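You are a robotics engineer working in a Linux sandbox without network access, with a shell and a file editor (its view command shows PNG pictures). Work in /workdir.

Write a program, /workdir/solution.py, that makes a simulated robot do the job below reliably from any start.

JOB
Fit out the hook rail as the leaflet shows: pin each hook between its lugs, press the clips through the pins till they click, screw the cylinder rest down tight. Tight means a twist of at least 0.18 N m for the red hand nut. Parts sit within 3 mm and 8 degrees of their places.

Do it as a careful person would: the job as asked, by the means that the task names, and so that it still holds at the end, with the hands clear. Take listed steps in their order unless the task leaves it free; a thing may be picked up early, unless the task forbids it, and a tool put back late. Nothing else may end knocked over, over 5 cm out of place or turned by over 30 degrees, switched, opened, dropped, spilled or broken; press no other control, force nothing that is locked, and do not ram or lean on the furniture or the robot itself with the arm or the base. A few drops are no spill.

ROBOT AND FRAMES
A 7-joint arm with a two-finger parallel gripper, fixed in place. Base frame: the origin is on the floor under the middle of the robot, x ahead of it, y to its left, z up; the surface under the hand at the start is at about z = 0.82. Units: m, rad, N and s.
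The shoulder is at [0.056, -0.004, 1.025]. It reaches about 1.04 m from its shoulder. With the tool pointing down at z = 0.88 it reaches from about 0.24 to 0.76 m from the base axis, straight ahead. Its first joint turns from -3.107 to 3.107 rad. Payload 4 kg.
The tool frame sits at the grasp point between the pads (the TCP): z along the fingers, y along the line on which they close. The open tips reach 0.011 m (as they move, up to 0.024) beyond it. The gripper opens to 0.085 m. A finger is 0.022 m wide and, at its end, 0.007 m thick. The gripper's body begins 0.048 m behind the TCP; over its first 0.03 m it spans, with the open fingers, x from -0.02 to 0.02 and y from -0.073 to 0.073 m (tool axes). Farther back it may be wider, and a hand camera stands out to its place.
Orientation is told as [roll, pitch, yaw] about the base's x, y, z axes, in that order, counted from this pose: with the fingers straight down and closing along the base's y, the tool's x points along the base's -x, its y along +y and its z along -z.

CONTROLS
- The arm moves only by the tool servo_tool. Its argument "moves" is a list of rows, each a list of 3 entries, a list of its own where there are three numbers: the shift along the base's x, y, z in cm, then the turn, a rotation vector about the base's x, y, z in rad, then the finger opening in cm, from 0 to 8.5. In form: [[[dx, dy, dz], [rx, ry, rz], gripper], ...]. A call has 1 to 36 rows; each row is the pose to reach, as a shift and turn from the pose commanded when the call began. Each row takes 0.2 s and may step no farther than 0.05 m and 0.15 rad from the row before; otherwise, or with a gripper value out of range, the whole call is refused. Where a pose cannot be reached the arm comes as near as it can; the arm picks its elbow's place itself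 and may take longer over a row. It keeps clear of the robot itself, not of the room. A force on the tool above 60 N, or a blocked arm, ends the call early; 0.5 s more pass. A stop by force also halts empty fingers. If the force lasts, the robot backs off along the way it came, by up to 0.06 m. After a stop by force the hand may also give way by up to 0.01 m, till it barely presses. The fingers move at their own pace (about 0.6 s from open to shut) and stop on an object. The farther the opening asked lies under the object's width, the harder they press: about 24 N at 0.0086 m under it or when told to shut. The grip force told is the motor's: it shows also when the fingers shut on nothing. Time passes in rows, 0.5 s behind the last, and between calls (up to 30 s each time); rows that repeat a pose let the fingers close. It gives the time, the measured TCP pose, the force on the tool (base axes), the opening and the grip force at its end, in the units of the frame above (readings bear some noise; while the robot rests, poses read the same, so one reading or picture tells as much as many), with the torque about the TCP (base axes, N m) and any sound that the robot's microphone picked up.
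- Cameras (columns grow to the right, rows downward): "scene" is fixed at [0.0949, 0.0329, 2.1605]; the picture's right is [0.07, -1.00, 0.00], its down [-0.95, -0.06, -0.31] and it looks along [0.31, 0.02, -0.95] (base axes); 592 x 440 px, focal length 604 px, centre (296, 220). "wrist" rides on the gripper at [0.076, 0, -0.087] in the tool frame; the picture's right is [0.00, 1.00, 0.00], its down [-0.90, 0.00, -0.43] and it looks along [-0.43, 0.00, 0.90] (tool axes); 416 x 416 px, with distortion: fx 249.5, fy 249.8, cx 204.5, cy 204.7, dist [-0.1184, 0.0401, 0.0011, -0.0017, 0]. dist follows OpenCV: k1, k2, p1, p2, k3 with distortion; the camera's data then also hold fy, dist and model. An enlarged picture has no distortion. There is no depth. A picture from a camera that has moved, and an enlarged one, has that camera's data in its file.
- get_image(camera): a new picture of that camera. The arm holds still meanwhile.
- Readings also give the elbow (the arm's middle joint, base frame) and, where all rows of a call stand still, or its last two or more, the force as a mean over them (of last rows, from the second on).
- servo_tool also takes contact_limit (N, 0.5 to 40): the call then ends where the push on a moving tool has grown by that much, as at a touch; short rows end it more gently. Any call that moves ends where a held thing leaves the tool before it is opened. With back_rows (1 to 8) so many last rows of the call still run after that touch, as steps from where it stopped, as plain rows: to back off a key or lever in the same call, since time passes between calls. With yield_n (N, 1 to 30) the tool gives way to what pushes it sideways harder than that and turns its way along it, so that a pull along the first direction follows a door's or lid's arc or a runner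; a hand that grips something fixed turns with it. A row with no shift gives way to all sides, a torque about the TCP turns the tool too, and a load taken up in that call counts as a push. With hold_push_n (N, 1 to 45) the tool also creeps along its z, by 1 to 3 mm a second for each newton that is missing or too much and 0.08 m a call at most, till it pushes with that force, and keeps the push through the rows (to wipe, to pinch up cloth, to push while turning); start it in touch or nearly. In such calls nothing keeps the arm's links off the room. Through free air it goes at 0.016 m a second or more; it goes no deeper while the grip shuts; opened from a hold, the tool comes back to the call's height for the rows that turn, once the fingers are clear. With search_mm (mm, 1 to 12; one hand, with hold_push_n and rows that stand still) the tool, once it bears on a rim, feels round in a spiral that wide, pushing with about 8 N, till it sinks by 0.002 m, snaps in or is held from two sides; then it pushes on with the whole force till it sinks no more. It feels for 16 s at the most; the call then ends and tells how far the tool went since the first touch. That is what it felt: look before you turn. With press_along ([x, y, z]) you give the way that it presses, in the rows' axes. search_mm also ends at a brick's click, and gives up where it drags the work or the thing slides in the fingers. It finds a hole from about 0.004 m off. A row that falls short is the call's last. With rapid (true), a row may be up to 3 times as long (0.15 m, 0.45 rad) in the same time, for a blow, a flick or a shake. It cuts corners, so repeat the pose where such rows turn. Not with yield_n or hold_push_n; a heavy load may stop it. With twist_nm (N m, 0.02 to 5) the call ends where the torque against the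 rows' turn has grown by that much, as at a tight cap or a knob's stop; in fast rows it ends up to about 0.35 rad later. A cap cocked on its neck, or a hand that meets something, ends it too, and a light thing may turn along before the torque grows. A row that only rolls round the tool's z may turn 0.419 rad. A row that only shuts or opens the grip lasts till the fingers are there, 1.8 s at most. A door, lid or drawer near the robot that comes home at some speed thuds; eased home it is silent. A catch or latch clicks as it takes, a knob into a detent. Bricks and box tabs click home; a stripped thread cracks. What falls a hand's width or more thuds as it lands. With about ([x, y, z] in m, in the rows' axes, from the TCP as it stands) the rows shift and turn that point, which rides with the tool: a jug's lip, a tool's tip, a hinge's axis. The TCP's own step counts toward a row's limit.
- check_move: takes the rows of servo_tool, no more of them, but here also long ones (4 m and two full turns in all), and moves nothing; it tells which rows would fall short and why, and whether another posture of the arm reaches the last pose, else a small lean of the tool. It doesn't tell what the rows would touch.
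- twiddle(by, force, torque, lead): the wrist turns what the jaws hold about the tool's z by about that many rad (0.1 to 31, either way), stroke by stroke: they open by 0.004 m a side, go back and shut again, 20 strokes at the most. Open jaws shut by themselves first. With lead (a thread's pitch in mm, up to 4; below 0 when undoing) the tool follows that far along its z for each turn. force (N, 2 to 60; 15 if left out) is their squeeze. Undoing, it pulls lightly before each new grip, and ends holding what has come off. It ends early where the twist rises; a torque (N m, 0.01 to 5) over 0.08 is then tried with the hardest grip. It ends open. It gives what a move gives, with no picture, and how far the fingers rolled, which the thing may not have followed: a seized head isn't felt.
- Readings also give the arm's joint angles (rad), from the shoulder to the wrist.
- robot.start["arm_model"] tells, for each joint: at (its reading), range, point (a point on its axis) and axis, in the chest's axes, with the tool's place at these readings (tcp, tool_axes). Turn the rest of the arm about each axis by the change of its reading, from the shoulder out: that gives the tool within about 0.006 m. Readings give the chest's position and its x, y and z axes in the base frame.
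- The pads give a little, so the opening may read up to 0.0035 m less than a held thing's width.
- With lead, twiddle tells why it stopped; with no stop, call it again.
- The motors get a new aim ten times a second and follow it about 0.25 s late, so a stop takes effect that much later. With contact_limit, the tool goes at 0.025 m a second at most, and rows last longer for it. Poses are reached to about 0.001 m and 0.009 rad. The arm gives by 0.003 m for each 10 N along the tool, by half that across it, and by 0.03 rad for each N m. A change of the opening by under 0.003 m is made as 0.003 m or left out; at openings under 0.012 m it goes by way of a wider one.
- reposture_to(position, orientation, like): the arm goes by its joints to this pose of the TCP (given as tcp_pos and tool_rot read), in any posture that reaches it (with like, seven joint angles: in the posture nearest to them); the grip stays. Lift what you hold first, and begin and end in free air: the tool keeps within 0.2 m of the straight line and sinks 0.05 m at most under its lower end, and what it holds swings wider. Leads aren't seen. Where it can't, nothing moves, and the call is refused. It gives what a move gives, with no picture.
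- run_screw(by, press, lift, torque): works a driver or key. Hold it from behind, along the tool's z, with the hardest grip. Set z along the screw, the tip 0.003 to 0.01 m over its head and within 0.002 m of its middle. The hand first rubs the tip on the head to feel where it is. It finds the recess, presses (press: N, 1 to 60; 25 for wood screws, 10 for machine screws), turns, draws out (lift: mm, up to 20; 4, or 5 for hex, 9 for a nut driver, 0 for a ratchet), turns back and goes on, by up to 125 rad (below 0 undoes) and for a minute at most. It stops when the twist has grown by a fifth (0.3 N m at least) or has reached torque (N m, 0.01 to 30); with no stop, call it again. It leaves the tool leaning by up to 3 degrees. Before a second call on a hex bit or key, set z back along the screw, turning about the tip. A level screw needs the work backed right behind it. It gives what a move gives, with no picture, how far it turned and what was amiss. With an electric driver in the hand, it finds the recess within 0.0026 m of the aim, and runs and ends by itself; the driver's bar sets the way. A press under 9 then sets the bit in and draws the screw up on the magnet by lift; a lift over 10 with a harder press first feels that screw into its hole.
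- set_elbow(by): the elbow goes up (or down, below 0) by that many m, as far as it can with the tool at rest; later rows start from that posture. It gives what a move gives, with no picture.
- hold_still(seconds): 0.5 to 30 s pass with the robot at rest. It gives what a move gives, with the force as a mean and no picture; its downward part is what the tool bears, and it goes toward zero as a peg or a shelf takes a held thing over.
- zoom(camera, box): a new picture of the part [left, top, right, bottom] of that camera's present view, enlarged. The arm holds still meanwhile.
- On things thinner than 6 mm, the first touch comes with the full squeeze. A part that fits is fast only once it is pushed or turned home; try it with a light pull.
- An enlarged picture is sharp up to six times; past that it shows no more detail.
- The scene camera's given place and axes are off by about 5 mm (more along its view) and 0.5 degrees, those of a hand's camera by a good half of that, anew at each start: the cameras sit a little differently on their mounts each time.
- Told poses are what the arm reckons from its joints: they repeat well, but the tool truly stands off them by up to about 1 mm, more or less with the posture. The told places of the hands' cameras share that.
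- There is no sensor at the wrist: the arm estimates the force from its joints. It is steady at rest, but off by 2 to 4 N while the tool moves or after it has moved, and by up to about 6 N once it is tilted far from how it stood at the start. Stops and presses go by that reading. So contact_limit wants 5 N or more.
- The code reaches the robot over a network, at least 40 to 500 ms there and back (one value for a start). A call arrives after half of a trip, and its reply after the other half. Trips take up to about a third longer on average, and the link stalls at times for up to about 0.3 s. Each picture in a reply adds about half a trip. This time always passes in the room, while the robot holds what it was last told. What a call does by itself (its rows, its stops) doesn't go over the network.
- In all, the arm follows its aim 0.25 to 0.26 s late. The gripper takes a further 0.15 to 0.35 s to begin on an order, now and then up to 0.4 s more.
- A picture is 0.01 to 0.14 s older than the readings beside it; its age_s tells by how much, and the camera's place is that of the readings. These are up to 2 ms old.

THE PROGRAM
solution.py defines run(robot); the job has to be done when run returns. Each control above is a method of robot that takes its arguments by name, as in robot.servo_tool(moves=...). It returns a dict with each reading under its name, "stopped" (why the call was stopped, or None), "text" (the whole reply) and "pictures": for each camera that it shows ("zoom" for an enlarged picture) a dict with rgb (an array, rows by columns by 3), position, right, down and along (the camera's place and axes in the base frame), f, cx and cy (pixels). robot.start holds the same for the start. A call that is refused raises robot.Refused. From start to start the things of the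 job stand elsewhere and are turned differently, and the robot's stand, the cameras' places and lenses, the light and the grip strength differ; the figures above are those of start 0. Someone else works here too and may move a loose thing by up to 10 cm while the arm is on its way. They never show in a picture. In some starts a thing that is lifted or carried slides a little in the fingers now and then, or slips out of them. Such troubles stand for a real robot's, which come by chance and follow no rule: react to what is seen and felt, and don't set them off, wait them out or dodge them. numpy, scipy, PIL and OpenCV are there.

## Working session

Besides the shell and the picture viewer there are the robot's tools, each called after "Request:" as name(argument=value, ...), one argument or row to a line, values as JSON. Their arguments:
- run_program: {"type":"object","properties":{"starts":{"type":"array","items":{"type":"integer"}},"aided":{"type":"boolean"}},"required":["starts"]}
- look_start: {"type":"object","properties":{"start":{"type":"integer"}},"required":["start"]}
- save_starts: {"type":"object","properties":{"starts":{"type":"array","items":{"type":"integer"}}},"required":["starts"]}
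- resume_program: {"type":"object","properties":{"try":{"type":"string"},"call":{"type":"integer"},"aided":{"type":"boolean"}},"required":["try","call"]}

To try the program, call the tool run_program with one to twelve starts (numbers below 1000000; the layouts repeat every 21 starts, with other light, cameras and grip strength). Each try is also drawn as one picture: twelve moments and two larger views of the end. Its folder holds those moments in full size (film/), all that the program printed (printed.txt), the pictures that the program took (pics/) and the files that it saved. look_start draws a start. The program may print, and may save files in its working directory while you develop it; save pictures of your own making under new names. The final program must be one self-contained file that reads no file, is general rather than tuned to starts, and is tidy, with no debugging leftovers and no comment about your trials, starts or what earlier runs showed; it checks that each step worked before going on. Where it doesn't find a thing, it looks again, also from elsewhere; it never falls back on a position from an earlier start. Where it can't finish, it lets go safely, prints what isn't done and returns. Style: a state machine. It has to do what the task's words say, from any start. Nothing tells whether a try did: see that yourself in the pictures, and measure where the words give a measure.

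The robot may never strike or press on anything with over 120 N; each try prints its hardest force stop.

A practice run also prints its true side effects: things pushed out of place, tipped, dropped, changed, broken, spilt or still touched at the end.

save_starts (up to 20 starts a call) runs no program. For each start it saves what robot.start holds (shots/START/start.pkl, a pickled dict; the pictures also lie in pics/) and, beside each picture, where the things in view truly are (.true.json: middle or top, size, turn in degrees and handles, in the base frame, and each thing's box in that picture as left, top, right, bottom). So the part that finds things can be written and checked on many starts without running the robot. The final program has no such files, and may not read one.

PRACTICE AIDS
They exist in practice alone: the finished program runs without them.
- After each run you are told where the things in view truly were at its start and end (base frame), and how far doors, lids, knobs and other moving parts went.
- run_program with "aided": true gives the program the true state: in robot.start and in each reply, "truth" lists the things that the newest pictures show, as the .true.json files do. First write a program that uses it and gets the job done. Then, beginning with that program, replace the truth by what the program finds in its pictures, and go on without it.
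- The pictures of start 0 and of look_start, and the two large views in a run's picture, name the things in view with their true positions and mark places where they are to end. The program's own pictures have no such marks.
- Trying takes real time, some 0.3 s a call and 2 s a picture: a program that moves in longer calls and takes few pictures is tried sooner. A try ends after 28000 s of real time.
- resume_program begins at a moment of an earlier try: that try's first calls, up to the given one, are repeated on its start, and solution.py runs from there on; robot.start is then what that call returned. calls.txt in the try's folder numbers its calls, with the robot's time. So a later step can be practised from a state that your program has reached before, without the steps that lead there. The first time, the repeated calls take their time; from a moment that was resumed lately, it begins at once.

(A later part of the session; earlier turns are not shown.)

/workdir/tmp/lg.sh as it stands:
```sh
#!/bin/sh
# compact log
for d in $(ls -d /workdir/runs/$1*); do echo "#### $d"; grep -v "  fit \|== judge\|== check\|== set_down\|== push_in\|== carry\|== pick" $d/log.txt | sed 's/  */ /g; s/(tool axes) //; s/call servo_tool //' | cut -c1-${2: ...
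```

```bash
cd /workdir && cat dev/c_arm.py dev/d_find.py dev/dbg.py dev/tools.py
```

```text
# ---------------------------------------------------------------- the arm

DOWN = np.diag([-1.0, 1.0, -1.0, 1.0])


class Trouble(Exception):
    """A step did not work; the state machine looks again and retries."""


class Kinematics:
    """The arm as an upper arm, a forearm and a hand, with the elbow straight up."""

    def __init__(self, start):
        model = start["arm_model"]
        chain = np.array([model["point"][k] for k in (1, 3, 5)] + [model["tcp"]]) + start["chest position"]
        self.shoulder, self.limits = chain[0], np.array(model["range"])
        self.upper, self.fore, self.hand = np.linalg.norm(np.diff(chain, axis=0), axis=1)

    def bearing(self, point):
        return np.arctan2(point[1] - self.shoulder[1], point[0] - self.shoulder[0])

    def joints(self, T):
        wrist = T[:3, 3] - self.hand * T[:3, 2]
        span = np.linalg.norm(wrist - self.shoulder)
        elbow = np.arccos(np.clip((span ** 2 - self.upper ** 2 - self.fore ** 2) / (2 * self.upper * self.fore), -1, 1))
        shoulder = (np.arccos((wrist[2] - self.shoulder[2]) / span)
                    - np.arctan2(self.fore * np.sin(elbow), self.upper + self.fore * np.cos(elbow)))
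        R = turn(-Y * (shoulder + elbow)) @ turn(-Z * self.bearing(wrist)) @ T
        return np.array([self.bearing(wrist), shoulder, 0, elbow, -np.arctan2(R[1, 2], R[0, 2]),
                         np.arccos(np.clip(R[2, 2], -1, 1)), np.arctan2(R[2, 1], R[2, 0])])

    def strain(self, T):
        """0 for a pose that the arm takes with ease, 1 or more for one that it cannot be trusted to reach."""
        q = self.joints(T)
        return max(0, (0.8 - q[3]) / 0.45, (q[3] - self.limits[3, 1] + 0.25) / 0.2, (q[5] - self.limits[5, 1] + 0.3) / 0.2,
                   (0.5 - q[5]) / 0.2, abs(q[4]) - 0.8, min(abs(q[6]) - self.limits[6, 1] + 0.3, 0.3) * 2)


def twist(T):
    """The part of a rotation that is about the vertical."""
    return np.arctan2(T[1, 0] - T[0, 1], T[0, 0] + T[1, 1])


def wrap(angle):
    return (angle + np.pi) % (2 * np.pi) - np.pi


def between(A, B, step=0.045, turn_step=0.12, extra_turn=0.0):
    """Poses from A (left out) to B; the turn about the vertical is the short one, plus extra_turn."""
    spin = twist(B @ inv(A)) + extra_turn
    lean = rotvec(turn(-Z * spin) @ B @ inv(A))
    way = B[:3, 3] - A[:3, 3]
    n = int(np.ceil(max(np.linalg.norm(way) / step, np.hypot(spin, np.linalg.norm(lean)) / turn_step, 1e-6)))
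    poses = []
    for t in np.arange(1, n + 1) / n:
        poses.append(turn(Z * spin * t) @ turn(lean * t) @ A)
        poses[-1][:3, 3] = A[:3, 3] + way * t
    return poses


def looking_at(point, side, lean, distance, aside=10 * DEG):
    """The tool pose from which the camera sees a point from a distance.

    side is the compass direction from the tool to its camera, lean the angle of the sight line from straight
    down toward the fingers' side, aside the angle by which the point lies off the picture's middle, away from them.
    """
    T = turn(Z * (side + np.pi)) @ turn(Y * (25.5 * DEG - lean - aside)) @ DOWN
    sight = apply(turn(Z * (side + np.pi)) @ turn(-Y * lean), -Z)
    return shift(*(point - distance * sight - apply(T, CAMERA[:3, 3]))) @ T


class Arm:
    """Moves and pictures. Tool poses are kept in the frame of the wrist camera's readings."""

    def __init__(self, robot):
        self.robot, self.reading = robot, robot.start
        self.bias, self.mount = np.zeros(3), np.eye(4)
        self.order = 85.0
        self.heard = ""
        self.kinematics = Kinematics(robot.start)

    @property
    def pose(self):
        T = shift(*(self.reading["tcp_pos"] + self.bias))
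        T[:3, :3] = Rotation.from_euler("xyz", self.reading["tool_rot"]).as_matrix()
        return T @ DOWN

    @property
    def opening(self):
        return self.reading["opening"] / MM

    @property
    def force(self):
        return np.array(self.reading.get("mean force", self.reading["force"]))

    def call(self, name, **arguments):
        try:
            self.reading = getattr(self.robot, name)(**arguments)
        except self.robot.Refused as refusal:
            raise Trouble(f"{name} was refused: {refusal}") from None
        self.heard += str(self.reading.get("heard", ""))
        return self.reading["stopped"]

    def extra_turn(self, goal):
        """The whole turns to add to the short way round, so that the wrist stays within its range."""
        rolls = np.unwrap([self.reading["joint angles"][6]]
                          + [self.kinematics.joints(T)[6] for T in [self.pose, *between(self.pose, goal, 0.2, 0.5)]])
        return 0.0 if abs(rolls[-1]) < np.pi + 0.15 else -2 * np.pi * np.sign(rolls[-1])

    def follow(self, poses, **options):
        """Runs along the poses and comes to rest; returns why the arm stopped early, if it did."""
        while poses:
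            now = self.pose
            poses = between(now, poses[0], 0.049, 0.14) + poses[1:]
            turned = np.cumsum([np.linalg.norm(rotvec(a @ inv(b))) for a, b in zip(poses, [now] + poses)])
            n = min(34, int((turned < 2).sum()))
            batch, poses = poses[:n], poses[n:]
            rows = [[((T[:3, 3] - now[:3, 3]) * 100).tolist(), rotvec(T @ inv(now)).tolist(), self.order / 10]
                    for T in batch + batch[-1:] * (0 if poses else 2)]
            if self.call("servo_tool", moves=rows, **options):
                return self.reading["stopped"]
        return None

    def move(self, goal, step=0.045, extra_turn=0.0, **options):
        """A straight move that has to arrive."""
        stopped = self.follow(between(self.pose, goal, step, extra_turn=extra_turn), **options)
        error = offset(self.pose, goal)
        if stopped or np.linalg.norm(error[:3]) > 6 * MM or np.linalg.norm(error[3:]) > 3 * DEG:
            raise Trouble(f"the arm did not get there ({stopped or 'out of reach'})")

    def aim(self, goal, way, point, tolerance):
        """Lines a point of the tool up with its place at the goal, across the way that it will go next.

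        The arm ignores steps under a millimetre, so each correction is made with a short run-up.
        """
        way = unit(way)
        for _ in range(5):
            miss = apply(goal, point) - apply(self.pose, point)
            if np.linalg.norm(np.cross(miss, way)) < tolerance * MM and np.linalg.norm(offset(self.pose, goal)[3:]) < 0.8 * DEG:
                return
            target = self.pose @ nudge(offset(self.pose, goal) * 0.85)
            if self.follow([shift(*(-3 * MM * way)) @ target, target]):
                raise Trouble(f"the arm stopped ({self.reading['stopped']})")

    def grip(self, opening):
        self.order = float(np.clip(opening, 0, 85))
        self.call("servo_tool", moves=[[[0, 0, 0], [0, 0, 0], self.order / 10]] * 4)

    def view(self, point, half):
        """An enlarged wrist picture of a point with `half` metres around it."""
        q = apply(inv(self.pose @ CAMERA @ self.mount), point)
        lens = self.robot.start["pictures"]["wrist"]
        size = np.array(lens["rgb"].shape[1::-1])
        slope = q[:2] / max(q[2], 0.02)
        k1, k2 = lens.get("dist", (0, 0))[:2]
        r2 = min(slope @ slope, 1.0)
        centre = slope * (1 + k1 * r2 + k2 * r2 ** 2) * lens["f"] + (lens["cx"], lens["cy"])
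        reach = np.clip(half / max(q[2], 0.02) * lens["f"], size.min() / 12, size.min() / 2 - 0.1)
        centre = np.clip(centre, reach + 0.05, size - reach - 0.05)
        reply = self.robot.zoom(camera="wrist", box=np.r_[centre - reach, centre + reach].tolist())
        view = View(reply["pictures"]["zoom"], self.mount)
        view.tool = view.told @ inv(CAMERA)
        view.occluders = [(hand_shape(round(self.opening)).model, view.tool)]
        self.bias = view.tool[:3, 3] - self.reading["tcp_pos"]
        return view

    def reposture(self, goal):
        """Goes to a pose high above the table by the joints, into the plain elbow-up posture."""
        like = self.kinematics.joints(goal)
        angles = Rotation.from_matrix((goal @ DOWN)[:3, :3]).as_euler("xyz")
        self.call("reposture_to", position=(goal[:3, 3] - self.bias).tolist(), orientation=angles.tolist(), like=like.tolist())
        self.call("hold_still", seconds=0.5)


# ---------------------------------------------------------------- finding things from above
# A finish tells how a thing's log colour differs from what lies round it; None stands for any difference.

WOOD, STEEL, RED, PAPER = np.array([11, -11, 0]), np.array([-5, 0, 5]), np.array([2.2, -2.2, 0]), np.array([-7, 0, 7])


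def covered(view, solids):
    """The pixels that the hand and the given solids (model, pose) cover."""
    mask = np.zeros(view.rgb.shape[:2], np.uint8)
    for model, T in [*view.occluders, *solids]:
        for triangle in np.clip(view.project(apply(T, model.corners)), -2e4, 2e4).round().astype(np.int32):
            cv2.fillConvexPoly(mask, triangle, 1)
    return cv2.dilate(mask, np.ones((3, 3), np.uint8)) > 0


def rim_pairs(model, lie, count=36):
    """Pairs of points just inside and outside the outline of a lying model, seen from above."""
    reach = np.clip(model.radius / 14, 2.5 * MM, 12 * MM)
    up = lie[2, :3]
    eye = model.centre + up * 5 + 0.01
    points, along, _ = model.edge_points(eye, model.radius / 60)
    across = unit(np.cross(along, up))
    points, across = np.vstack([points, points]), np.vstack([across, -across])
    seen = ~model.hides(eye, points + up * 0.5 * MM)

    def within(distance):
        return model.hides(eye, points + across * distance + unit(points - eye) * 0.5)

    rim = np.flatnonzero(seen & within(-0.8 * MM) & ~within(0.6 * MM) & ~within(reach))
    depth = np.where(within(-reach) & within(-reach * 1.5), reach, 1.2 * MM)
    rim = rim[np.linspace(0, len(rim) - 1, count).astype(int)]
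    return apply(lie, np.array([points - across * depth[:, None], points + across * reach])[:, rim]), reach


def search(view, model, lie, finish, hidden, count=3):
    """Likely poses, best first, of a model that lies on the table as `lie` does: a list of (score, pose)."""
    pairs, reach = rim_pairs(model, lie)
    middle = apply(lie, model.centre) * (1, 1, 0)
    pairs = (pairs - middle + Z * TABLE).astype(np.float32)
    pixel = view.pixel(view.on_level(view.size / 2, TABLE))
    step = max(reach, 1.5 * pixel)
    yaws = np.arange(0, 2 * np.pi, min(1.5 * step / model.radius, 20 * DEG))
    grid = np.mgrid[0:view.size[0]:step / pixel, 0:view.size[1]:step / pixel].reshape(2, -1).T
    grid = grid[view.ray(grid)[:, 2] < -0.5]
    spots = view.on_level(grid, TABLE + apply(lie, model.centre)[2])[:, :2]
    axes = view.pose[:3, :3].astype(np.float32)

    def rate(trials, image, points):
        c, s = np.cos(trials[:, 2:, None]), np.sin(trials[:, 2:, None])
        x = c * points[..., 0] - s * points[..., 1] + trials[:, :1, None] - np.float32(view.eye[0])
        y = s * points[..., 0] + c * points[..., 1] + trials[:, 1:2, None] - np.float32(view.eye[1])
        z = points[..., 2] - np.float32(view.eye[2])
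        u, v, depth = (x * a[0] + y * a[1] + z * a[2] for a in axes.T)
        column, row = (np.clip(q / depth * view.f + float(o) + 1.5, 0, n + 1).astype(np.int32)
                       for q, o, n in zip((u, v), view.centre, view.size))
        values = image[row, column]
        return np.nan_to_num(np.clip(values[:, 0] - values[:, 1], 0, 1), nan=0.3).mean(1)

    if finish is None:
        change = view.tone - np.log(cv2.medianBlur(view.rgb, int(20 * MM / pixel) * 2 + 1).astype(np.float32) + 25)
        likeness = np.minimum(np.hypot(change.mean(2) / 0.17, (change[..., 0] - change[..., 2]) / 0.1), 1.5)
    else:
        likeness = view.tone @ finish.astype(np.float32)
    soft, sharp = (np.pad(np.where(hidden, np.nan, cv2.GaussianBlur(likeness, (0, 0), blur)), 1, constant_values=np.nan)
                   for blur in (0.35 * step / pixel, 0.4))
    trials = np.c_[np.tile(spots, (len(yaws), 1)), np.repeat(yaws, len(spots))].astype(np.float32)
    scores = np.concatenate([rate(part, soft, pairs[:, ::3]) for part in np.array_split(trials, len(yaws))])
    trials = trials[np.argsort(-scores)[:6000]]
    trials = trials[np.argsort(-rate(trials, soft, pairs))[:300]]
    random, size = np.random.default_rng(0), np.array([step, step, step / model.radius])
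    for share in (0.5, 0.4, 0.3, 0.2, 0.1):
        moves = random.normal(size=(len(trials), 16, 3)) * size * share
        moves[:, 0] = 0
        near = (trials[:, None] + moves).astype(np.float32)
        scores = rate(near.reshape(-1, 3), sharp, pairs).reshape(len(trials), -1)
        trials, scores = near[np.arange(len(near)), scores.argmax(1)], scores.max(1)
    found = []
    while len(found) < count and scores.max() > 0.45:
        x, y, yaw = best = trials[scores.argmax()].astype(float)
        found.append((float(scores.max()), placed(x, y, TABLE, yaw) @ shift(*-middle) @ lie))
        scores[(np.linalg.norm(trials[:, :2] - best[:2], axis=1) < model.radius / 2) & (np.cos(trials[:, 2] - yaw) > 0)] = 0
    return found


# ---------------------------------------------------------------- things, and keeping clear of them

class Thing:
    """Something on the table.

    lies are the ways it can rest on the table, homes its places in its holder, and pose where it is
    (None while that is not known).
    """

    def __init__(self, name, shape, finish=None, lies=(np.eye(4),), holder=None, homes=()):
        self.name, self.shape, self.finish, self.lies = name, shape, finish, lies
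        self.holder, self.homes = holder, homes
        self.rests = [(lies[0], 25)]
        self.pose = self.last_seen = None
        self.misses = []
        self.fitted = False

    @property
    def centre(self):
        return apply(self.pose, self.shape.model.centre)

    def lose(self):
        if self.pose is not None:
            self.last_seen, self.pose = self.centre, None


class Obstacles:
    def __init__(self, things):
        self.boxes = np.concatenate([np.zeros((0, 4, 4))] + [t.pose @ t.shape.boxes for t in things])
        self.halves = np.concatenate([np.zeros((0, 3))] + [t.shape.halves for t in things])
        self.extents = (np.abs(self.boxes[:, :3, :3]) * self.halves[:, None]).sum(2)

    def clearance(self, shape, T, floor=TABLE, far=20 * MM):
        """How far a shape keeps from the obstacles and above a floor, up to `far`; below zero where it cuts them."""
        boxes = T @ shape.boxes
        extents = (np.abs(boxes[:, :3, :3]) * shape.halves[:, None]).sum(2)
        least = min(far, (boxes[:, 2, 3] - extents[:, 2]).min() - floor)
        apart = self.boxes[:, :3, 3] - boxes[:, None, :3, 3]
        i, j = np.nonzero((np.abs(apart) < extents[:, None] + self.extents + far).all(2))
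        if not len(i):
            return least
        A, B = boxes[i, :3, :3], self.boxes[j, :3, :3]
        a, b = A.transpose(0, 2, 1), B.transpose(0, 2, 1)
        axes = unit(np.concatenate([a, b, np.cross(a[:, :, None], b[:, None]).reshape(-1, 9, 3)], 1))
        gaps = (np.abs(axes @ apart[i, j, :, None]) - np.abs(axes @ A) @ shape.halves[i, :, None]
                - np.abs(axes @ B) @ self.halves[j, :, None])
        return min(least, np.where(np.linalg.norm(axes, axis=2) > 0.5, gaps[..., 0], -1).max(1).min())

# ======== dev only
import time,pickle,sys,os
np.set_printoptions(precision=2,suppress=True,linewidth=200); U=spread(1,1,1,1,1,1)
_LOG=open('log.txt','w',buffering=1); _N=[0]; _ARM=[None]; _FITS=[]; _VIEWS=[]
def note(*a): print(f"[{_N[0]}]",*a,file=_LOG)
def fmt(T): return np.r_[T[:3,3]*1000,Rotation.from_matrix(T[:3,:3]).as_euler('xyz',degrees=True)].round(2)
_NAMES={id(v.model):k for k,v in list(globals().items()) if isinstance(v,Shape)}; _NAMES[id(OPEN_PADS)]='PADS'
_fi=Fit.__init__
def _f(self,views,model,guess,prior,*a,**k):
    _fi(self,views,model,guess,prior,*a,**k); n=_NAMES.get(id(model)); _FITS.append(([v.n for v in views],n,guess,self.pose,self.quality))
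    if sys._getframe(1).f_code.co_name not in ('<listcomp>','<genexpr>','spot','gone','tell_hooks_apart','measure_rail') and (not a or len(a)<3):
        note('  fit',n,[v.n for v in views],round(self.quality,2),self.count,'d',offset(guess,self.pose)/U)
Fit.__init__=_f
_vw=Arm.view
def _v(self,*a):
    _N[0]+=1; v=_vw(self,*a); v.n=_N[0]; v.opening=self.opening; _VIEWS.append(v); _ARM[0]=self; return v
Arm.view=_v
_cl=Arm.call
def _c(self,name,**k):
    _N[0]+=1; s=_cl(self,name,**k); r=self.reading
    ex={q:r[q] for q in r if q not in ('t','tcp_pos','tool_rot','force','torque','opening','finger_force','joint angles','elbow','chest position','chest axes','text','pictures','stopped','truth','mean force') and 'joints allow' not in q}
    if s or ex or name=='twiddle' or np.linalg.norm(self.force)>5: note('  call',name,{q:x for q,x in k.items() if q!='moves'},'stop:',s,ex,'F',self.force,'M',np.array(r['torque']),'w',round(self.opening,1))
    return s
Arm.call=_c
_tv=Workplace.travel
def _t(self,goal,legs=None):
    _tv(self,goal,legs); q=np.array(self.reading['joint angles']); e=self.kinematics.joints(goal)
    if abs(q[2])>1.3: note('  swivel q',q,'model',e)
Workplace.travel=_t
def dump():
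    pickle.dump(dict(views=[{k:x for k,x in v.__dict__.items() if k not in('tone','occluders')} for v in _VIEWS],fits=_FITS),open('data.pkl','wb'))

_SN={}
def _snap(j,name):
    th=[j.rail,j.leaflet,*j.loose]
    _SN.setdefault(_N[0],pickle.dumps(dict(state=name,things=[(t.pose,t.last_seen,t.fitted) for t in th],fast=[s.fast for s in j.steps],step=j.steps.index(j.step) if j.step else None,held=j.held is not None,
       grasp=j.grasp and j.grasp.__dict__,goal=j.goal and j.goal.__dict__,rest={k:getattr(j,k) for k in 'bias mount order hold back gap jams surveyed'.split()})))
    pickle.dump(_SN,open('snaps.pkl','wb'))
def _wrap(name):
    f=getattr(Job,name)
    def g(self,*a,**k):
        t=time.time(); p=self.step.part if self.step else None
        note('==',name,p.name if p else '','t',round(self.reading['t'])); _snap(self,name)
        try: r=f(self,*a,**k)
        except Trouble as e: note('!! TROUBLE',e); raise
        if name=='judge': note('  seat miss',offset(self.seat(self.step).pose,p.pose)/U if np.linalg.norm(offset(self.seat(self.step).pose,p.pose)[:3])<.05 else fmt(p.pose),'fitted',p.fitted)
        if name=='survey': note('  mount',offset(np.eye(4),self.mount)/U,'rail',fmt(self.rail.pose),'missing',[t.name for t in self.loose if t.pose is None])
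        return r
    g.__name__=name; setattr(Job,name,g)
for _n in 'survey find check judge pick carry set_down push_on push_in press tighten recover finish'.split(): _wrap(_n)
_bg=Job.best_grasp
def _b(self):
    t=time.time(); g,gap=_bg(self); note('  grasp',g.args,'gap',round(gap),'slant',round(slant_of(self.part.pose@g.tool)/DEG),round(time.time()-t,1),'s'); return g,gap
Job.best_grasp=_b
_gi=Grasp.__init__
def _g(self,*a,**k): _gi(self,*a,**k); self.args=[np.round(x,1).tolist() for x in a]+list(k.items())
Grasp.__init__=_g
_cr=Job.creep
def _c2(self,end,*a):
    r=_cr(self,end,*a)
    if self.held and self.goal and sys._getframe(1).f_code.co_name=='push_in': note('  part vs goal',offset(self.goal.pose,self.pose@self.hold)/U)
    return r
Job.creep=_c2
_sh=Job.see_hold
def _s(self):
    h=self.hold; v=_sh(self); c=shift(*apply(h,self.grasp.point)); note('  hold change (tool axes)',offset(c,self.hold@inv(h)@c)/U,'w',round(self.opening,1),'grip',self.reading['finger_force']); return v
Job.see_hold=_s
_cg=Job.choose_goal
def _cg2(self,e):
    o=self.goal; r=_cg(self,e)
    if not self.goal.final: note('  goal cost',self.goal.cost)
    return r
Job.choose_goal=_cg2
_run=run
def run(robot):
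    try:
        if 'RESUME' in globals():
            d=pickle.loads(pickle.load(open(RESUME[0]+'/snaps.pkl','rb'))[RESUME[1]]); j=Job(robot); j.__dict__.update(d['rest']); _N[0]=RESUME[1]
            for t,(t.pose,t.last_seen,t.fitted) in zip([j.rail,j.leaflet,*j.loose],d['things']): pass
            for s,s.fast in zip(j.steps,d['fast']): pass
            j.step=j.steps[d['step']] if d['step'] is not None else None; j.held=j.part if d['held'] else None
            for k,C in (('grasp',Grasp),('goal',Goal)):
                if d[k]: o=C.__new__(C); o.__dict__.update(d[k]); setattr(j,k,o)
            first=[getattr(j,d['state'])]; real=j.survey; j.survey=lambda: first.pop() if first else real
            if 'EXPERIMENT' in globals(): EXPERIMENT(j)
            else: j.run()
        else: _run(robot)
    finally: dump()
import pickle,glob,json,os,sys,time
for f in ('a_core','b_models','c_arm','d_find','e_place','f_job'):
    if os.path.exists(f'/workdir/dev/{f}.py'): exec(compile(open(f'/workdir/dev/{f}.py').read(),f,'exec'))
np.set_printoptions(precision=2,suppress=True,linewidth=170)
U=spread(1,1,1,1,1,1)
def revive(d):
    v=View.__new__(View); v.__dict__.update(d)
    v.tone=np.log(cv2.GaussianBlur(v.rgb.astype(np.float32),(0,0),0.9)+25)
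    v.occluders=[(hand_shape(round(v.opening)).model,v.tool)] if hasattr(v,'opening') else []
    return v
def draw(view,objs,sc=1.3,label='',flip=True,gamma=0.75,gap=3.0):
    im=cv2.resize((255*(view.rgb/255.)**gamma).astype(np.uint8),None,fx=sc,fy=sc,interpolation=cv2.INTER_CUBIC)
    cols=[(0,255,0),(255,0,255),(0,255,255),(255,0,0),(0,0,255),(255,255,0)]
    for k,(m,T) in enumerate(objs):
        o=Outline(view,m,T,[x for j,x in enumerate(objs) if j!=k],gap=gap)
        for p in (o.pixels+.5)*sc-.5: cv2.circle(im,tuple(int(round(x*16)) for x in p),int(8*max(sc*.7,1)),cols[k%6],-1,cv2.LINE_AA,4)
    if flip: im=np.ascontiguousarray(im[::-1,::-1])
    cv2.putText(im,label,(3,14),0,0.5,(0,255,0),1)
    return im
def sheet(ims,nc,name='/workdir/tmp/a.png'):
    ims=list(ims)
    while len(ims)%nc: ims.append(ims[0]*0)
    cv2.imwrite(name,np.vstack([np.hstack(ims[i:i+nc]) for i in range(0,len(ims),nc)])[...,::-1])
def fmt(T): return np.r_[T[:3,3]*1000,Rotation.from_matrix(T[:3,:3]).as_euler('xyz',degrees=True)]
```

```bash
cd /workdir && cat dev/e_place.py; cat tmp/show.py tmp/plan0.py
```

```text
# ---------------------------------------------------------------- the workplace

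FLAT = spread(4, 4, 1, 0.2, 0.2, 3)
SEEN = 0.42


def angle_between(a, b):
    return np.arccos(np.clip(unit(a) @ unit(b), -1, 1))


class Workplace(Arm):
    """The arm together with what it knows of the table: where things are, and how to get about among them."""

    def __init__(self, robot):
        super().__init__(robot)
        flip = turn(Z * np.pi)
        self.rail, self.leaflet = Thing("hook rail", RAIL, STEEL), Thing("leaflet", LEAFLET, PAPER)
        self.blocks = [Thing("hook block", HOOK_BLOCK, WOOD), Thing("pin block", PIN_BLOCK, WOOD)]
        pockets = [mm(x, 0, 20.6) @ way for x in POCKETS for way in (np.eye(4), flip)]
        cradles = [mm(x, 0, 22.8) @ turn(Z * way * DEG) @ mm(-20.4) for x in CRADLES for way in (90, -90)]
        slots = [mm(55, y, 7.9) @ way @ mm(y=-3) for y in SLOTS for way in (np.eye(4), flip)]

        def on_either_side(height):
            return [mm(z=height) @ turn(Y * side * 90 * DEG) for side in (1, -1)]

        self.hooks = [Thing(name, shape, None, [mm(z=13), *on_either_side(6)], self.blocks[0], pockets)
                      for name, shape in (("cylinder hook", CYLINDER_HOOK), ("hose hook", HOSE_HOOK))]
        self.pins = [Thing(f"{side} pin", PIN, None, [mm(z=7) @ turn(Y * 2.5 * DEG)], self.blocks[1], cradles)
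                     for side in ("left", "right")]
        self.clips = [Thing(f"{side} clip", CLIP, None, on_either_side(1.2), self.blocks[1], slots) for side in ("left", "right")]
        self.rest, self.nut = Thing("cylinder rest", REST, STEEL), Thing("hand nut", NUT, RED)
        self.loose = [*self.blocks, self.rest, self.nut, *self.hooks, *self.clips, *self.pins]
        self.held, self.hold = None, None

    def around(self, *but):
        return [t for t in [self.rail, self.leaflet, *self.loose] if t.pose is not None and t is not self.held and t not in but]

    def solids(self, point, *but):
        """What may hide a point from the camera."""
        near = [t for t in self.around(self.leaflet, *but) if np.linalg.norm(t.centre - point) < t.shape.model.radius + 0.1]
        carried = [(self.held.shape.model, self.pose @ self.hold)] if self.held not in (None, *but) else []
        return [(t.shape.model, t.pose) for t in near] + carried

    # ------------------------------------------------------------ getting about

    def room(self, obstacles, T, floor=TABLE):
        """How far the hand, and what it holds, keep from everything at a tool pose."""
        room = obstacles.clearance(hand_shape(round(self.opening)), T, floor)
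        return min(room, obstacles.clearance(self.held.shape, T @ self.hold, floor)) if self.held else room

    def route(self, goal):
        """Legs (pose, extra turn) to a pose: straight, or else up, across and down; None if there is no way.

        Long legs pass above the height of all loose things, since someone may have moved them.
        """
        start, obstacles, extra = self.pose, Obstacles(self.around()), self.extra_turn(goal)
        leave, arrive = (min(self.room(obstacles, T) - 1 * MM, 6 * MM) for T in (start, goal))
        most = max(1, self.kinematics.strain(start) + 0.1)
        near = not extra and np.linalg.norm(offset(start, goal) / spread(60, 60, 60, 30, 30, 30)) < 1
        tops = [apply(t.pose, t.shape.model.points)[:, 2].max() if t.pose is not None else TABLE + t.shape.model.radius * 2
                for t in self.loose if not t.fitted and t is not self.held and t not in self.blocks]
        floor = min(max([TABLE + 25 * MM, *tops]), TABLE + 0.1)

        def free(A, B, margin, extra=0.0, floor=TABLE):
            poses = between(A, B, 12 * MM, 0.08, extra)
            return (all(self.kinematics.strain(T) < most for T in poses[::3])
                    and all(self.room(obstacles, T, floor) > margin for T in poses))

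        def drawn_in(T, level, inward):
            return shift(*(-inward * unit(T[:3, 3] * (1, 1, 0)) + Z * max(level - T[2, 3], 0))) @ T

        def raised(T, level):
            poses = [drawn_in(T, level, inward) for inward in np.arange(0, 0.16, 0.02)]
            return next((P for P in poses if self.kinematics.strain(P) < most), poses[-1])

        def upright(T):
            return shift(*drawn_in(T, 0, 0.08 * (np.linalg.norm(T[:2, 3]) > 0.5))[:3, 3]) @ turn(Z * twist(T @ DOWN)) @ DOWN

        if free(start, goal, min(leave, arrive)) if near else free(start, goal, 12 * MM, extra, floor):
            return [(goal, extra)]
        for level in min(start[2, 3], goal[2, 3]) + np.arange(0.02, 0.36, 0.025):
            A, B = raised(start, level), raised(goal, level)
            for across in ([(B, extra)], [(upright(A), 0.0), (upright(B), extra), (B, 0.0)]):
                if (all(free(P, Q, 12 * MM, turns, floor) for (P, _), (Q, turns) in zip([(A, 0.0)] + across, across))
                        and free(start, A, leave) and free(B, goal, arrive)):
                    return [(A, 0.0), *across, (goal, 0.0)]
        return None

    def travel(self, goal, legs=None):
        legs = legs or self.route(goal)
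        if legs is None:
            raise Trouble("there is no free way for the hand")
        for k, (T, extra) in enumerate(legs, 1):
            if extra or np.linalg.norm(offset(self.pose, T) / spread(1.5, 1.5, 1.5, 1, 1, 1)) > 1:
                self.move(T, 0.03 if k == len(legs) > 1 else 0.045, extra)

    def stand_at(self, poses):
        """Goes with open fingers to the first of the poses that is free and within reach; tells if there was one."""
        obstacles = Obstacles(self.around())
        fine = (T for T in poses if self.kinematics.strain(T) < 1 and obstacles.clearance(hand_shape(85), T) > 12 * MM)
        for T in islice(fine, 6):
            legs = self.route(T)
            if legs:
                self.travel(T, legs)
                if self.order < 85:
                    self.grip(85)
                return True
        return False

    def look_down_on(self, point, slant=0.0):
        """A picture of the table round a point, from high above."""
        point = np.r_[point[:2], TABLE]
        if self.stand_at(looking_at(point, self.kinematics.bearing(point), slant + lean * DEG, distance)
                         for lean in (0, -12, -24, 15) for distance in (0.42, 0.36, 0.48)):
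            return self.view(point, 0.17)
        return None

    def look_at(self, points, side, lean, half, thing, distance=0.21, unlike=()):
        """A close picture of points of a thing, from about the given side and lean and unlike other views."""
        centre = (points.min(0) + points.max(0)) / 2
        solids = self.solids(centre, thing)

        def sight(side, lean):
            return np.array([np.cos(side) * np.sin(lean), np.sin(side) * np.sin(lean), np.cos(lean)])

        options = []
        for s in side + np.arange(12) * 30 * DEG:
            for slope in np.array([0, 25, 45]) * DEG:
                eye = centre + sight(s, slope) * distance
                hidden = np.any([m.hides(apply(inv(T), eye), apply(inv(T), points)) for m, T in solids] + [0 * points[:, 0]], 0)
                cost = 2 * hidden.mean() + angle_between(sight(s, slope), sight(side, lean)) + 0.1 * abs(wrap(s - side))
                cost += 2 * any(angle_between(eye - centre, v.eye - centre) < 35 * DEG for v in unlike)
                for farther in (0, 0.06):
                    T = looking_at(centre, s, slope, distance + farther)
                    options.append((cost + 4 * farther + 0.6 * self.kinematics.strain(T), T))
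        if not self.stand_at(T for _, T in sorted(options, key=lambda option: option[0])):
            raise Trouble(f"there is no place from which to look at the {thing.name}")
        return self.view(centre, half)

    # ------------------------------------------------------------ the rail, and the camera on its mount

    def see_pads(self):
        """Finds roughly how the camera sits on its mount, from the pads of the open fingers."""
        self.grip(85)
        views = [self.view(apply(self.pose, np.array([2, side * 45.5, -6]) * MM), 24 * MM) for side in (-1, 1)]
        for view in views:
            view.occluders = []
        fit = Fit(views, OPEN_PADS, views[0].tool, covariance(spread(3, 3, 3, 0.4, 0.4, 0.4), CAMERA), starts=300)
        if fit.quality < SEEN:
            raise Trouble("the fingers were not made out in the picture")
        self.mount = inv(CAMERA) @ inv(fit.pose) @ views[0].pose
        return fit

    def see_rail(self, view):
        """Looks for the rail, with its front to the robot, and for the leaflet behind it."""
        for _, guess in search(view, RAIL.model, np.eye(4), STEEL, covered(view, []), 4):
            if guess[:2, 1] @ guess[:2, 3] > 0:
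                fit = max((Fit([view], RAIL.model, guess @ mm(x), spread(12, 4, 1, 0.1, 0.1, 1.5), starts=60)
                           for x in range(-60, 61, 20)), key=lambda f: f.quality)
                if fit.quality > 0.55:
                    self.rail.pose = fit.pose
                    break
        else:
            return False
        for _, guess in search(view, LEAFLET.model, np.eye(4), PAPER, covered(view, [(RAIL.model, self.rail.pose)])):
            if guess[:2, 1] @ self.rail.pose[:2, 1] > 0.8:
                fit = Fit([view], LEAFLET.model, guess, spread(20, 8, 1, 0.3, 0.1, 2.5))
                if fit.quality > 0.55:
                    self.leaflet.pose = fit.pose
                    return True
        return False

    def measure_rail(self, pads):
        """Looks at the rail from all round, and solves for its pose together with the camera's mount."""
        sightings = []
        for x, side, lean, distance, half in [(0, 90, 0, 0.36, 0.18), (-1, 180, 45, 0.2, 0.06), (-1, 60, 0, 0.2, 0.06),
                                              (1, 120, 25, 0.2, 0.06), (1, 0, 45, 0.2, 0.06), (0, -60, 45, 0.22, 0.07)]:
            spot = apply(self.rail.pose, np.array([[x * LUG_CENTRE, 0, PIN_LEVEL]]) * MM)
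            view = self.look_at(spot, heading(self.rail.pose) + side * DEG, lean * DEG, half, self.rail, distance)
            frame = inv(self.rail.pose) @ shift(*spot[0])
            fit = Fit([view], RAIL.model, self.rail.pose, covariance(spread(2, 2, 2.5, 0.6, 0.6, 0.6), frame))
            if fit.quality > SEEN:
                sightings.append((view, fit))
        if len(sightings) < 4:
            raise Trouble("the rail was not made out from close by")
        slack = covariance(spread(0.2, 0.2, 0.2, 0.02, 0.02, 0.02))

        def misfit(d):
            mount, rail = self.mount @ nudge(d[:6]), self.rail.pose @ nudge(d[6:])
            pairs = [(fit, inv(view.pose) @ fit.pose, inv(view.told @ mount) @ rail) for view, fit in sightings]
            pairs.append((pads, inv(CAMERA @ self.mount), inv(CAMERA @ mount)))
            return np.concatenate([np.linalg.solve(np.linalg.cholesky(fit.covariance + slack), offset(seen, due))
                                   for fit, seen, due in pairs])

        d = least_squares(misfit, np.zeros(12), x_scale=MM, loss="soft_l1", f_scale=2).x
        self.mount, self.rail.pose = self.mount @ nudge(d[:6]), self.rail.pose @ nudge(d[6:])

    # ------------------------------------------------------------ the loose things

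    def review(self, view, wanted=None):
        """Checks the loose things in a picture from above, and looks in it for those that are missing."""
        for thing in self.loose:
            if thing.fitted:
                continue
            if thing.pose is not None and self.gone(view, thing):
                for other in self.loose:
                    if other.holder is thing and not other.fitted and self.at_home(other):
                        other.lose()
                thing.lose()
            if thing.pose is None:
                thing.pose = self.spot(view, thing, thing is wanted)

    def at_home(self, thing):
        return thing.pose is not None and thing.holder is not None and thing.holder.pose is not None and any(
            np.linalg.norm(offset(thing.holder.pose @ home, thing.pose)[:3]) < 6 * MM for home in thing.homes)

    def gone(self, view, thing):
        """Whether the picture shows the place of a thing, and the thing is not there."""
        points = apply(thing.pose, thing.shape.model.points)
        if self.at_home(thing) or view.inside(view.project(points), 8).mean() < 0.7:
            return False
        fit = Fit([view], thing.shape.model, thing.pose, FLAT / 3, self.solids(thing.centre, thing), 10, 1)
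        return fit.count > 15 and fit.quality < (0.3 if thing.shape is PIN else SEEN)

    def spot(self, view, thing, thorough):
        """Where a picture from above seems to show a thing, if anywhere."""
        model, holder, rod = thing.shape.model, thing.holder, thing.shape is PIN
        homes = [holder.pose @ home for home in thing.homes] if holder and holder.pose is not None else []
        rivals = [t.centre for t in self.around(thing) if t.shape is thing.shape or (thing in self.hooks and t in self.hooks)]

        def new(T):
            centre = apply(T, model.centre)
            return (all(np.linalg.norm(centre - c) > (12 * MM if rod else 25 * MM) for c in rivals)
                    and all(np.linalg.norm(offset(miss, T) / spread(8, 8, 12, 60, 60, 60)) > 1 for miss in thing.misses)
                    and view.inside(view.project(centre), 10) and 0.25 < np.linalg.norm(centre[:2]) < 1)

        def best(guesses, sigma, least):
            fits = [(score, Fit([view], model, T, sigma, self.solids(T[:3, 3], thing), 30, 2)) for score, T in guesses if new(T)]
            fits = [(fit.quality + score / 2, fit.pose) for score, fit in fits if fit.quality > least]
            return max(fits, key=lambda pair: pair[0])[1] if fits else None

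        pose = best([(0, T) for T in homes], FLAT / 3, 0.56 if rod else 0)
        if pose is None and (thorough or rod or not holder):
            hidden = covered(view, [(t.shape.model, t.pose) for t in self.around(*self.blocks, thing)])
            found = [g for lie in thing.lies for g in search(view, model, lie, thing.finish, hidden, 4)]
            found = [(score, next((H for H in homes if np.linalg.norm(offset(H, T) / spread(9, 9, 40, 30, 30, 15)) < 1), T))
                     for score, T in found if score > (0.55 if thorough else 0.72)]
            pose = best(found, FLAT, SEEN if thorough or not rod else 0.5)
        return pose

    def stations(self):
        """Points over which the camera covers the table round the rail."""
        spots = [(0, -70), (-290, -60), (290, -60), (0, -270), (-290, -270), (290, -270), (330, 170), (-330, 170),
                 (-540, -100), (540, -100)]
        return [apply(self.rail.pose, np.array([x, y, 0]) * MM) for x, y in spots]

    def inspect(self, thing):
        """Measures a thing from two sides, starting from where it is thought to be; tells whether it was there."""
        model, views = thing.shape.model, []
        first = heading(thing.pose) + np.pi
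        second = min((first + k * np.pi / 2 for k in (-1, 1)), key=lambda s: abs(wrap(s - self.kinematics.bearing(thing.centre))))
        for side, lean, least in ((first, 45 * DEG, SEEN - 0.05), (second, 25 * DEG, SEEN)):
            points = apply(thing.pose, model.points[np.linspace(0, len(model.points) - 1, 30).astype(int)])
            views.append(self.look_at(points, side, lean, model.radius + 9 * MM, thing, unlike=views))
            if thing in self.hooks and self.tell_hooks_apart(thing, views) is not thing:
                return False
            if not self.refit(thing, views, spread(3, 3, 4, 3, 4, 4), least):
                return False
        return True

    def tell_hooks_apart(self, thing, views):
        """Which hook is at the place of one, since they look alike from above; puts a mix-up right."""
        others, sigma = self.solids(thing.centre, *self.hooks), spread(3, 3, 4, 3, 4, 4)
        fits = [(Fit(views, hook.shape.model, thing.pose @ turn(way), covariance(sigma, shift(*hook.shape.model.centre)), others), hook)
                for hook in self.hooks if hook is thing or not hook.fitted for way in (0 * Z, np.pi * Z)]
        fit, hook = max(fits, key=lambda pair: pair[0].quality)
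        if fit.quality < 0.55:
            return None
        thing.pose = hook.pose
        hook.pose = fit.pose
        return hook

    def refit(self, thing, views, sigma, least=SEEN):
        """Fits a thing anew to the views; a pin may be rolled any way round."""
        model, others = thing.shape.model, self.solids(thing.centre, thing)
        middle = shift(*(model.centre * (X if thing.shape is PIN else 1)))
        fit = Fit(views, model, thing.pose, covariance(sigma, middle), others)
        if thing.shape is PIN and sigma[3] > 2 * DEG:
            rolls = [Fit(views, model, fit.pose @ turn(X * roll * DEG), covariance(spread(1.5, 1.5, 2, 10, 3, 2), middle), others, 40, 2)
                     for roll in range(0, 360, 30)]
            fit = Fit(views, model, max(rolls, key=lambda f: f.quality).pose, covariance(spread(1, 1, 1, 6, 2, 2), middle), others)
        if fit.quality > least:
            thing.pose = fit.pose
        return fit.quality > least

    def locate(self, thing):
        """Finds a thing for certain: where it was, else near there, else anywhere on the table."""
        spots = self.stations()
        near = thing.centre if thing.pose is not None else thing.last_seen
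        if near is None and thing.holder is not None and thing.holder.pose is not None:
            near = thing.holder.centre
        if near is not None:
            spots = [near] + sorted(spots, key=lambda s: np.linalg.norm(s - near))
        thing.misses = []
        for slant, spot in [(0.0, s) for s in spots] + [(-30 * DEG, s) for s in spots[:5]]:
            for _ in range(4):
                view = self.look_down_on(spot, slant)
                if view:
                    self.review(view, thing)
                guess = thing.pose
                if guess is None:
                    break
                if self.inspect(thing):
                    thing.misses = []
                    return
                thing.misses.append(guess)
                if thing.pose is not None and np.linalg.norm(offset(guess, thing.pose)[:3]) < 25 * MM:
                    thing.lose()
        raise Trouble(f"the {thing.name} was not found")
# usage: show.py run nc scale n1 n2 ... (suffix '-' = no overlay)
exec(open('/workdir/dev/tools.py').read())
d=sys.argv[1]; d=sorted(glob.glob(f'/workdir/runs/{d}*'))[-1]
D=pickle.load(open(d+'/data.pkl','rb')); V={v['n']:v for v in D['views']}; ims=[]
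for a in sys.argv[4:]:
    n=int(a.rstrip('-')); fs=[f for f in D['fits'] if n in f[0] and f[1] not in (None,'PADS')]
    fs=[f for f in fs if f[0]==fs[-1][0]][-1:] if a[-1]!='-' else []
    ims.append(draw(revive(V[n]),[(globals()[f[1]].model,f[3]) for f in fs],float(sys.argv[3]),a+' '+' '.join(f'{f[1]} {f[4]:.2f}' for f in fs),gap=5))
sheet(ims,int(sys.argv[2]))
exec(open('/workdir/dev/tools.py').read())
class R: pass
def job(n):
    r=R(); r.start=pickle.load(open(f'/workdir/shots/{n}/start.pkl','rb')); return Job(r)
def P(x,y,z,a,b,c):
    T=mm(x,y,z); T[:3,:3]=Rotation.from_euler('xyz',(a,b,c),degrees=True).as_matrix(); return T
_gi=Grasp.__init__
def _g(self,*a,**k): _gi(self,*a,**k); self.args=[np.round(x,1).tolist() for x in a]+list(k.items())
Grasp.__init__=_g
```

```bash
cd /workdir && tmp/lg.sh 025 200 | head -120; cat runs/025_start0/calls.txt | sed -n 95,125p | cut -c1-250
```

```text
#### /workdir/runs/025_start0
[0] == survey t 0
[32] mount [-1.84 -1.24 -2.81 0.16 0.1 0.2 ] rail [625.88 84.14 819.83 0.06 -0.04 -89.99] missing []
[32] == find cylinder hook t 72
[38] seat miss [ 541.27 343.36 840.43 0.08 -0. -122.14] fitted False
[38] grasp [[0, -8, 68], 12, 0.0, -90, ('lean', 0), ('depth', 18)] gap 24 slant 0 0.0 s
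[49] hold change [-0.05 -0.11 0.26 0.16 0.22 -0.06] w 12.0 grip 23.9
[52] hold change [-0.31 -0.07 0.26 -0.03 0.18 0.32] w 12.0 grip 24.4
[59] part vs goal [ 0.34 0.58 -1.19 0.17 -0.04 -0.04]
[71] seat miss [ 0.49 0.92 -0.18 0.19 -0.03 0.45] fitted True
[71] == find left pin t 153
[78] seat miss [ 594.26 -147.05 842.3 1.06 0.01 4.8 ] fitted False
[78] grasp [[-4.9, 0.0, 0.0], 22.0, 0.8, 0, 0, -5, 8, 3] gap 34 slant 5 0.2 s
[88] hold change [-0.92 0.25 0.76 -0.11 -0.17 0.12] w 21.6 grip 23.6
[94] hold change [ 0.2 0.01 -0.2 -0.49 0.13 0.13] w 21.6 grip 24.0
[101] {'contact_limit': 10} stop: None {} F [ 1.8 4.6 -2.5] M [0.06 0.42 0.02] w 21.6
[102] {'contact_limit': 10} stop: None {} F [ 2.15 9.62 -3. ] M [0.22 0.31 0.07] w 21.6
[102] part vs goal [ 0.79 -0.34 0.11 -0.02 0.33 0.14]
[104] !! TROUBLE the arm did not get there (out of reach)
[104] == recover left pin t 234
[105] == find left pin t 236
[113] seat miss [-0.52 -0.03 0.74 -3.15 0.53 0.03] fitted True
[113] == find left clip t 253
[120] seat miss [ 651.03 -252.92 827.55 -2.33 -0.46 -84.77] fitted False
[120] grasp [[0.0, 9.4, 37.8], 21.3, 0.1, 180, 0, -7, 8, 15] gap 33 slant 7 0.0 s
[130] hold change [-0.25 -0.33 0.13 0.2 0.11 -0.13] w 21.2 grip 23.8
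[134] hold change [-0.45 -0.22 0.5 -0.35 0.34 0.66] w 21.2 grip 23.9
[137] {'contact_limit': 5} stop: stopped in row 18: the force on the tool changed by as much as was asked; the commanded pose now lies on the row's line, as far along as the tool got {'stopped in row 
[137] !! TROUBLE the arm stopped (stopped in row 18: the force on the tool changed by as much as was asked; the commanded pose now lies on the row's line, as far along as the tool got)
[137] == recover left clip t 308
[139] hold change [-0.18 0.08 0.24 0.22 0.13 -0.13] w 21.2 grip 23.6
[141] hold change [-0.37 -0.08 0.32 -0.12 -0.15 0.86] w 21.2 grip 23.9
[147] {'contact_limit': 5} stop: stopped in row 20: the force on the tool changed by as much as was asked; the commanded pose now lies on the row's line, as far along as the tool got {'stopped in row 
[147] !! TROUBLE the arm stopped (stopped in row 20: the force on the tool changed by as much as was asked; the commanded pose now lies on the row's line, as far along as the tool got)
[147] == recover left clip t 326
[149] hold change [-0.26 0.03 0.31 0.52 -1.1 0.09] w 21.2 grip 24.1
[151] hold change [ 0.08 0.05 -0.07 0.08 -0.03 -0.33] w 21.2 grip 23.3
[154] {'contact_limit': 5} stop: stopped in row 19: the force on the tool changed by as much as was asked; the commanded pose now lies on the row's line, as far along as the tool got {'stopped in row 
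[154] !! TROUBLE the arm stopped (stopped in row 19: the force on the tool changed by as much as was asked; the commanded pose now lies on the row's line, as far along as the tool got)
[154] == recover left clip t 340
[156] hold change [ 0.04 0. -0.01 0.32 -1.06 -0.31] w 21.2 grip 24.1
[158] hold change [ 0.02 0.04 -0.04 0.08 0.08 -0.16] w 21.2 grip 23.7
[164] {'contact_limit': 5} stop: stopped in row 19: the force on the tool changed by as much as was asked; the commanded pose now lies on the row's line, as far along as the tool got {'stopped in row 
[164] !! TROUBLE the arm stopped (stopped in row 19: the force on the tool changed by as much as was asked; the commanded pose now lies on the row's line, as far along as the tool got)
[164] == recover left clip t 358
[166] hold change [ 0.03 -0. 0. 0.41 -1.4 -0.49] w 21.2 grip 23.9
[168] hold change [ 0.09 0.03 -0.09 0.05 0.06 0.15] w 21.2 grip 23.8
[174] {'contact_limit': 5} stop: stopped in row 19: the force on the tool changed by as much as was asked; the commanded pose now lies on the row's line, as far along as the tool got {'stopped in row 
[174] !! TROUBLE the arm stopped (stopped in row 19: the force on the tool changed by as much as was asked; the commanded pose now lies on the row's line, as far along as the tool got)
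[174] == recover left clip t 377
[176] hold change [-0. -0. 0.02 0.35 -1.6 -0.24] w 21.2 grip 23.7
[178] hold change [-0.02 0.01 0.01 0.02 -0.11 -0.28] w 21.2 grip 24.4
[183] {'contact_limit': 5} stop: stopped in row 20: the force on the tool changed by as much as was asked; the commanded pose now lies on the row's line, as far along as the tool got {'stopped in row 
[183] !! TROUBLE the arm stopped (stopped in row 20: the force on the tool changed by as much as was asked; the commanded pose now lies on the row's line, as far along as the tool got)
[183] == recover left clip t 394
[185] hold change [-0.16 0.06 0.15 0.36 -1.12 -0.59] w 21.2 grip 23.8
[187] hold change [-0.06 0. 0.02 -0.02 0.13 0.07] w 21.2 grip 24.0
[192] part vs goal [-0.4 0.05 -1. 0.01 0.13 0.24]
[192] == press left clip t 411
[193] {} stop: None {} F [-1.28 0.24 10.48] M [0.21 0.31 0.28] w 21.2
[194] {} stop: None {'heard': 'snap'} F [-2.3 -1.26 11.5 ] M [0.34 0.34 0.31] w 21.2
[196] !! TROUBLE the arm did not get there (out of reach)
[196] == recover left clip t 420
[197] == find left clip t 421
[206] seat miss [-0.41 0.12 -0.06 -2.85 0.23 0.17] fitted True
[206] == find hose hook t 442
[214] seat miss [ 576.84 399.24 840.6 0.2 -0.05 -122.32] fitted False
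[214] grasp [[0, -5, 37], 12, 0.0, -90, ('lean', 0), ('depth', 11)] gap 24 slant 0 0.0 s
[225] hold change [-0.06 -0.06 0.02 -0.17 0.15 -0.16] w 12.0 grip 23.7
[230] hold change [-0.18 0.03 0.09 0.19 0.36 0.17] w 12.0 grip 24.0
[232] {'contact_limit': 5} stop: stopped in row 25: the force on the tool changed by as much as was asked; the commanded pose now lies on the row's line, as far along as the tool got {'stopped in row 
[232] !! TROUBLE the arm stopped (stopped in row 25: the force on the tool changed by as much as was asked; the commanded pose now lies on the row's line, as far along as the tool got)
[232] == recover hose hook t 498
[234] hold change [-0.11 0. 0.1 -0.07 0.25 -0.04] w 12.0 grip 23.7
[235] hold change [-0.02 -0.01 0.01 0.02 0.08 0.02] w 12.0 grip 23.7
[239] {'contact_limit': 5} stop: stopped in row 23: the force on the tool changed by as much as was asked; the commanded pose now lies on the row's line, as far along as the tool got {'stopped in row 
[239] !! TROUBLE the arm stopped (stopped in row 23: the force on the tool changed by as much as was asked; the commanded pose now lies on the row's line, as far along as the tool got)
[239] == recover hose hook t 512
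[241] hold change [-0.02 0. 0.02 -0.03 -0.04 0.02] w 12.0 grip 23.3
[242] hold change [ 0.01 -0. -0.01 -0.02 -0.01 -0.02] w 12.0 grip 23.3
[247] {'contact_limit': 5} stop: stopped in row 24: the force on the tool changed by as much as was asked; the commanded pose now lies on the row's line, as far along as the tool got {'stopped in row 
[247] !! TROUBLE the arm stopped (stopped in row 24: the force on the tool changed by as much as was asked; the commanded pose now lies on the row's line, as far along as the tool got)
[247] == recover hose hook t 529
[249] hold change [-0.04 0. 0.02 -0.07 -0. -0.04] w 12.0 grip 23.9
[250] hold change [-0.03 -0. 0. -0.02 0.03 -0.04] w 12.0 grip 23.9
[255] {'contact_limit': 5} stop: stopped in row 24: the force on the tool changed by as much as was asked; the commanded pose now lies on the row's line, as far along as the tool got {'stopped in row 
[255] !! TROUBLE the arm stopped (stopped in row 24: the force on the tool changed by as much as was asked; the commanded pose now lies on the row's line, as far along as the tool got)
#### /workdir/runs/025_start8
[0] == survey t 0
[32] mount [ 1.04 -0.62 -5.53 -0.21 -0.22 -0.2 ] rail [ 643.27 -238.71 819.62 -0.01 0.08 -134.89] missing ['right pin']
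[32] == find cylinder hook t 64
[43] seat miss [ 658.12 14.35 840.2 -0.11 0.08 -133.63] fitted False
[43] grasp [[0, -8, 68], 12, 0.3, -90, ('lean', 12), ('depth', 18)] gap 24 slant 12 0.0 s
[53] hold change [-0.56 0.04 -0.19 -0.65 0.56 -0.23] w 12.0 grip 31.2
[56] hold change [-0.25 0.03 0.12 -0.07 0.27 0.13] w 12.0 grip 32.0
[61] part vs goal [ 0.4 0.17 -1.26 0.21 -0.11 -0.44]
[69] seat miss [-0.74 0.75 -0.8 0.17 0.59 -0.32] fitted True
[69] == find left pin t 132
[77] seat miss [ 473.23 -417.18 830.01 135.96 8.25 -95.53] fitted False
[77] grasp [[-4.9, 0.1, 0.1], 21.8, 1.0, 0, 230, 10, 10, 6] gap 34 slant 19 2.5 s
[90] hold change [-0.23 -0.02 0.1 -0.08 0.1 -0.07] w 21.6 grip 31.9
[90] goal cost 17.5
[90] !! TROUBLE there is no free way for the hand
[90] == recover left pin t 177
[91] hold change [-0.06 -0.06 0.03 0. 0.11 -0.12] w 21.6 grip 31.9
[91] goal cost 17.5
[91] !! TROUBLE there is no free way for the hand
[91] == recover left pin t 177
[92] hold change [-0.01 0.07 0.03 -0.07 -0.17 0.12] w 21.6 grip 31.9
[92] goal cost 17.5
[92] !! TROUBLE there is no free way for the hand
[92] == recover left pin t 177
[93] hold change [-0.03 -0.06 0.01 0.04 0.15 -0.1 ] w 21.6 grip 31.9
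[93] goal cost 17.5
[93] !! TROUBLE there is no free way for the hand
[93] == recover left pin t 177
[94] hold change [-0.03 0.03 0.06 0.13 -0.05 0.11] w 21.6 grip 31.9
[94] goal cost 17.5
[94] !! TROUBLE there is no free way for the hand
[94] == recover left pin t 177
95 211.1 s servo_tool
96 212.8 s servo_tool
97 214.5 s servo_tool
98 216.2 s servo_tool
99 217.9 s servo_tool
100 219.6 s servo_tool
101 227.3 s servo_tool
102 228.8 s servo_tool
103 231.3 s servo_tool
104 233.8 s servo_tool
105 235.5 s servo_tool
106 237.2 s servo_tool
107 240.7 s servo_tool
108 243.0 s servo_tool
109 243.4 s zoom
110 248.2 s servo_tool
111 248.6 s zoom
112 253.2 s servo_tool
113 253.6 s zoom
114 257.9 s servo_tool
115 258.2 s zoom
116 262.8 s servo_tool
117 264.5 s servo_tool
118 264.9 s zoom
119 269.5 s servo_tool
120 269.9 s zoom
121 272.5 s servo_tool
122 276.6 s servo_tool
123 278.3 s servo_tool
124 278.7 s zoom
125 283.1 s servo_tool
```

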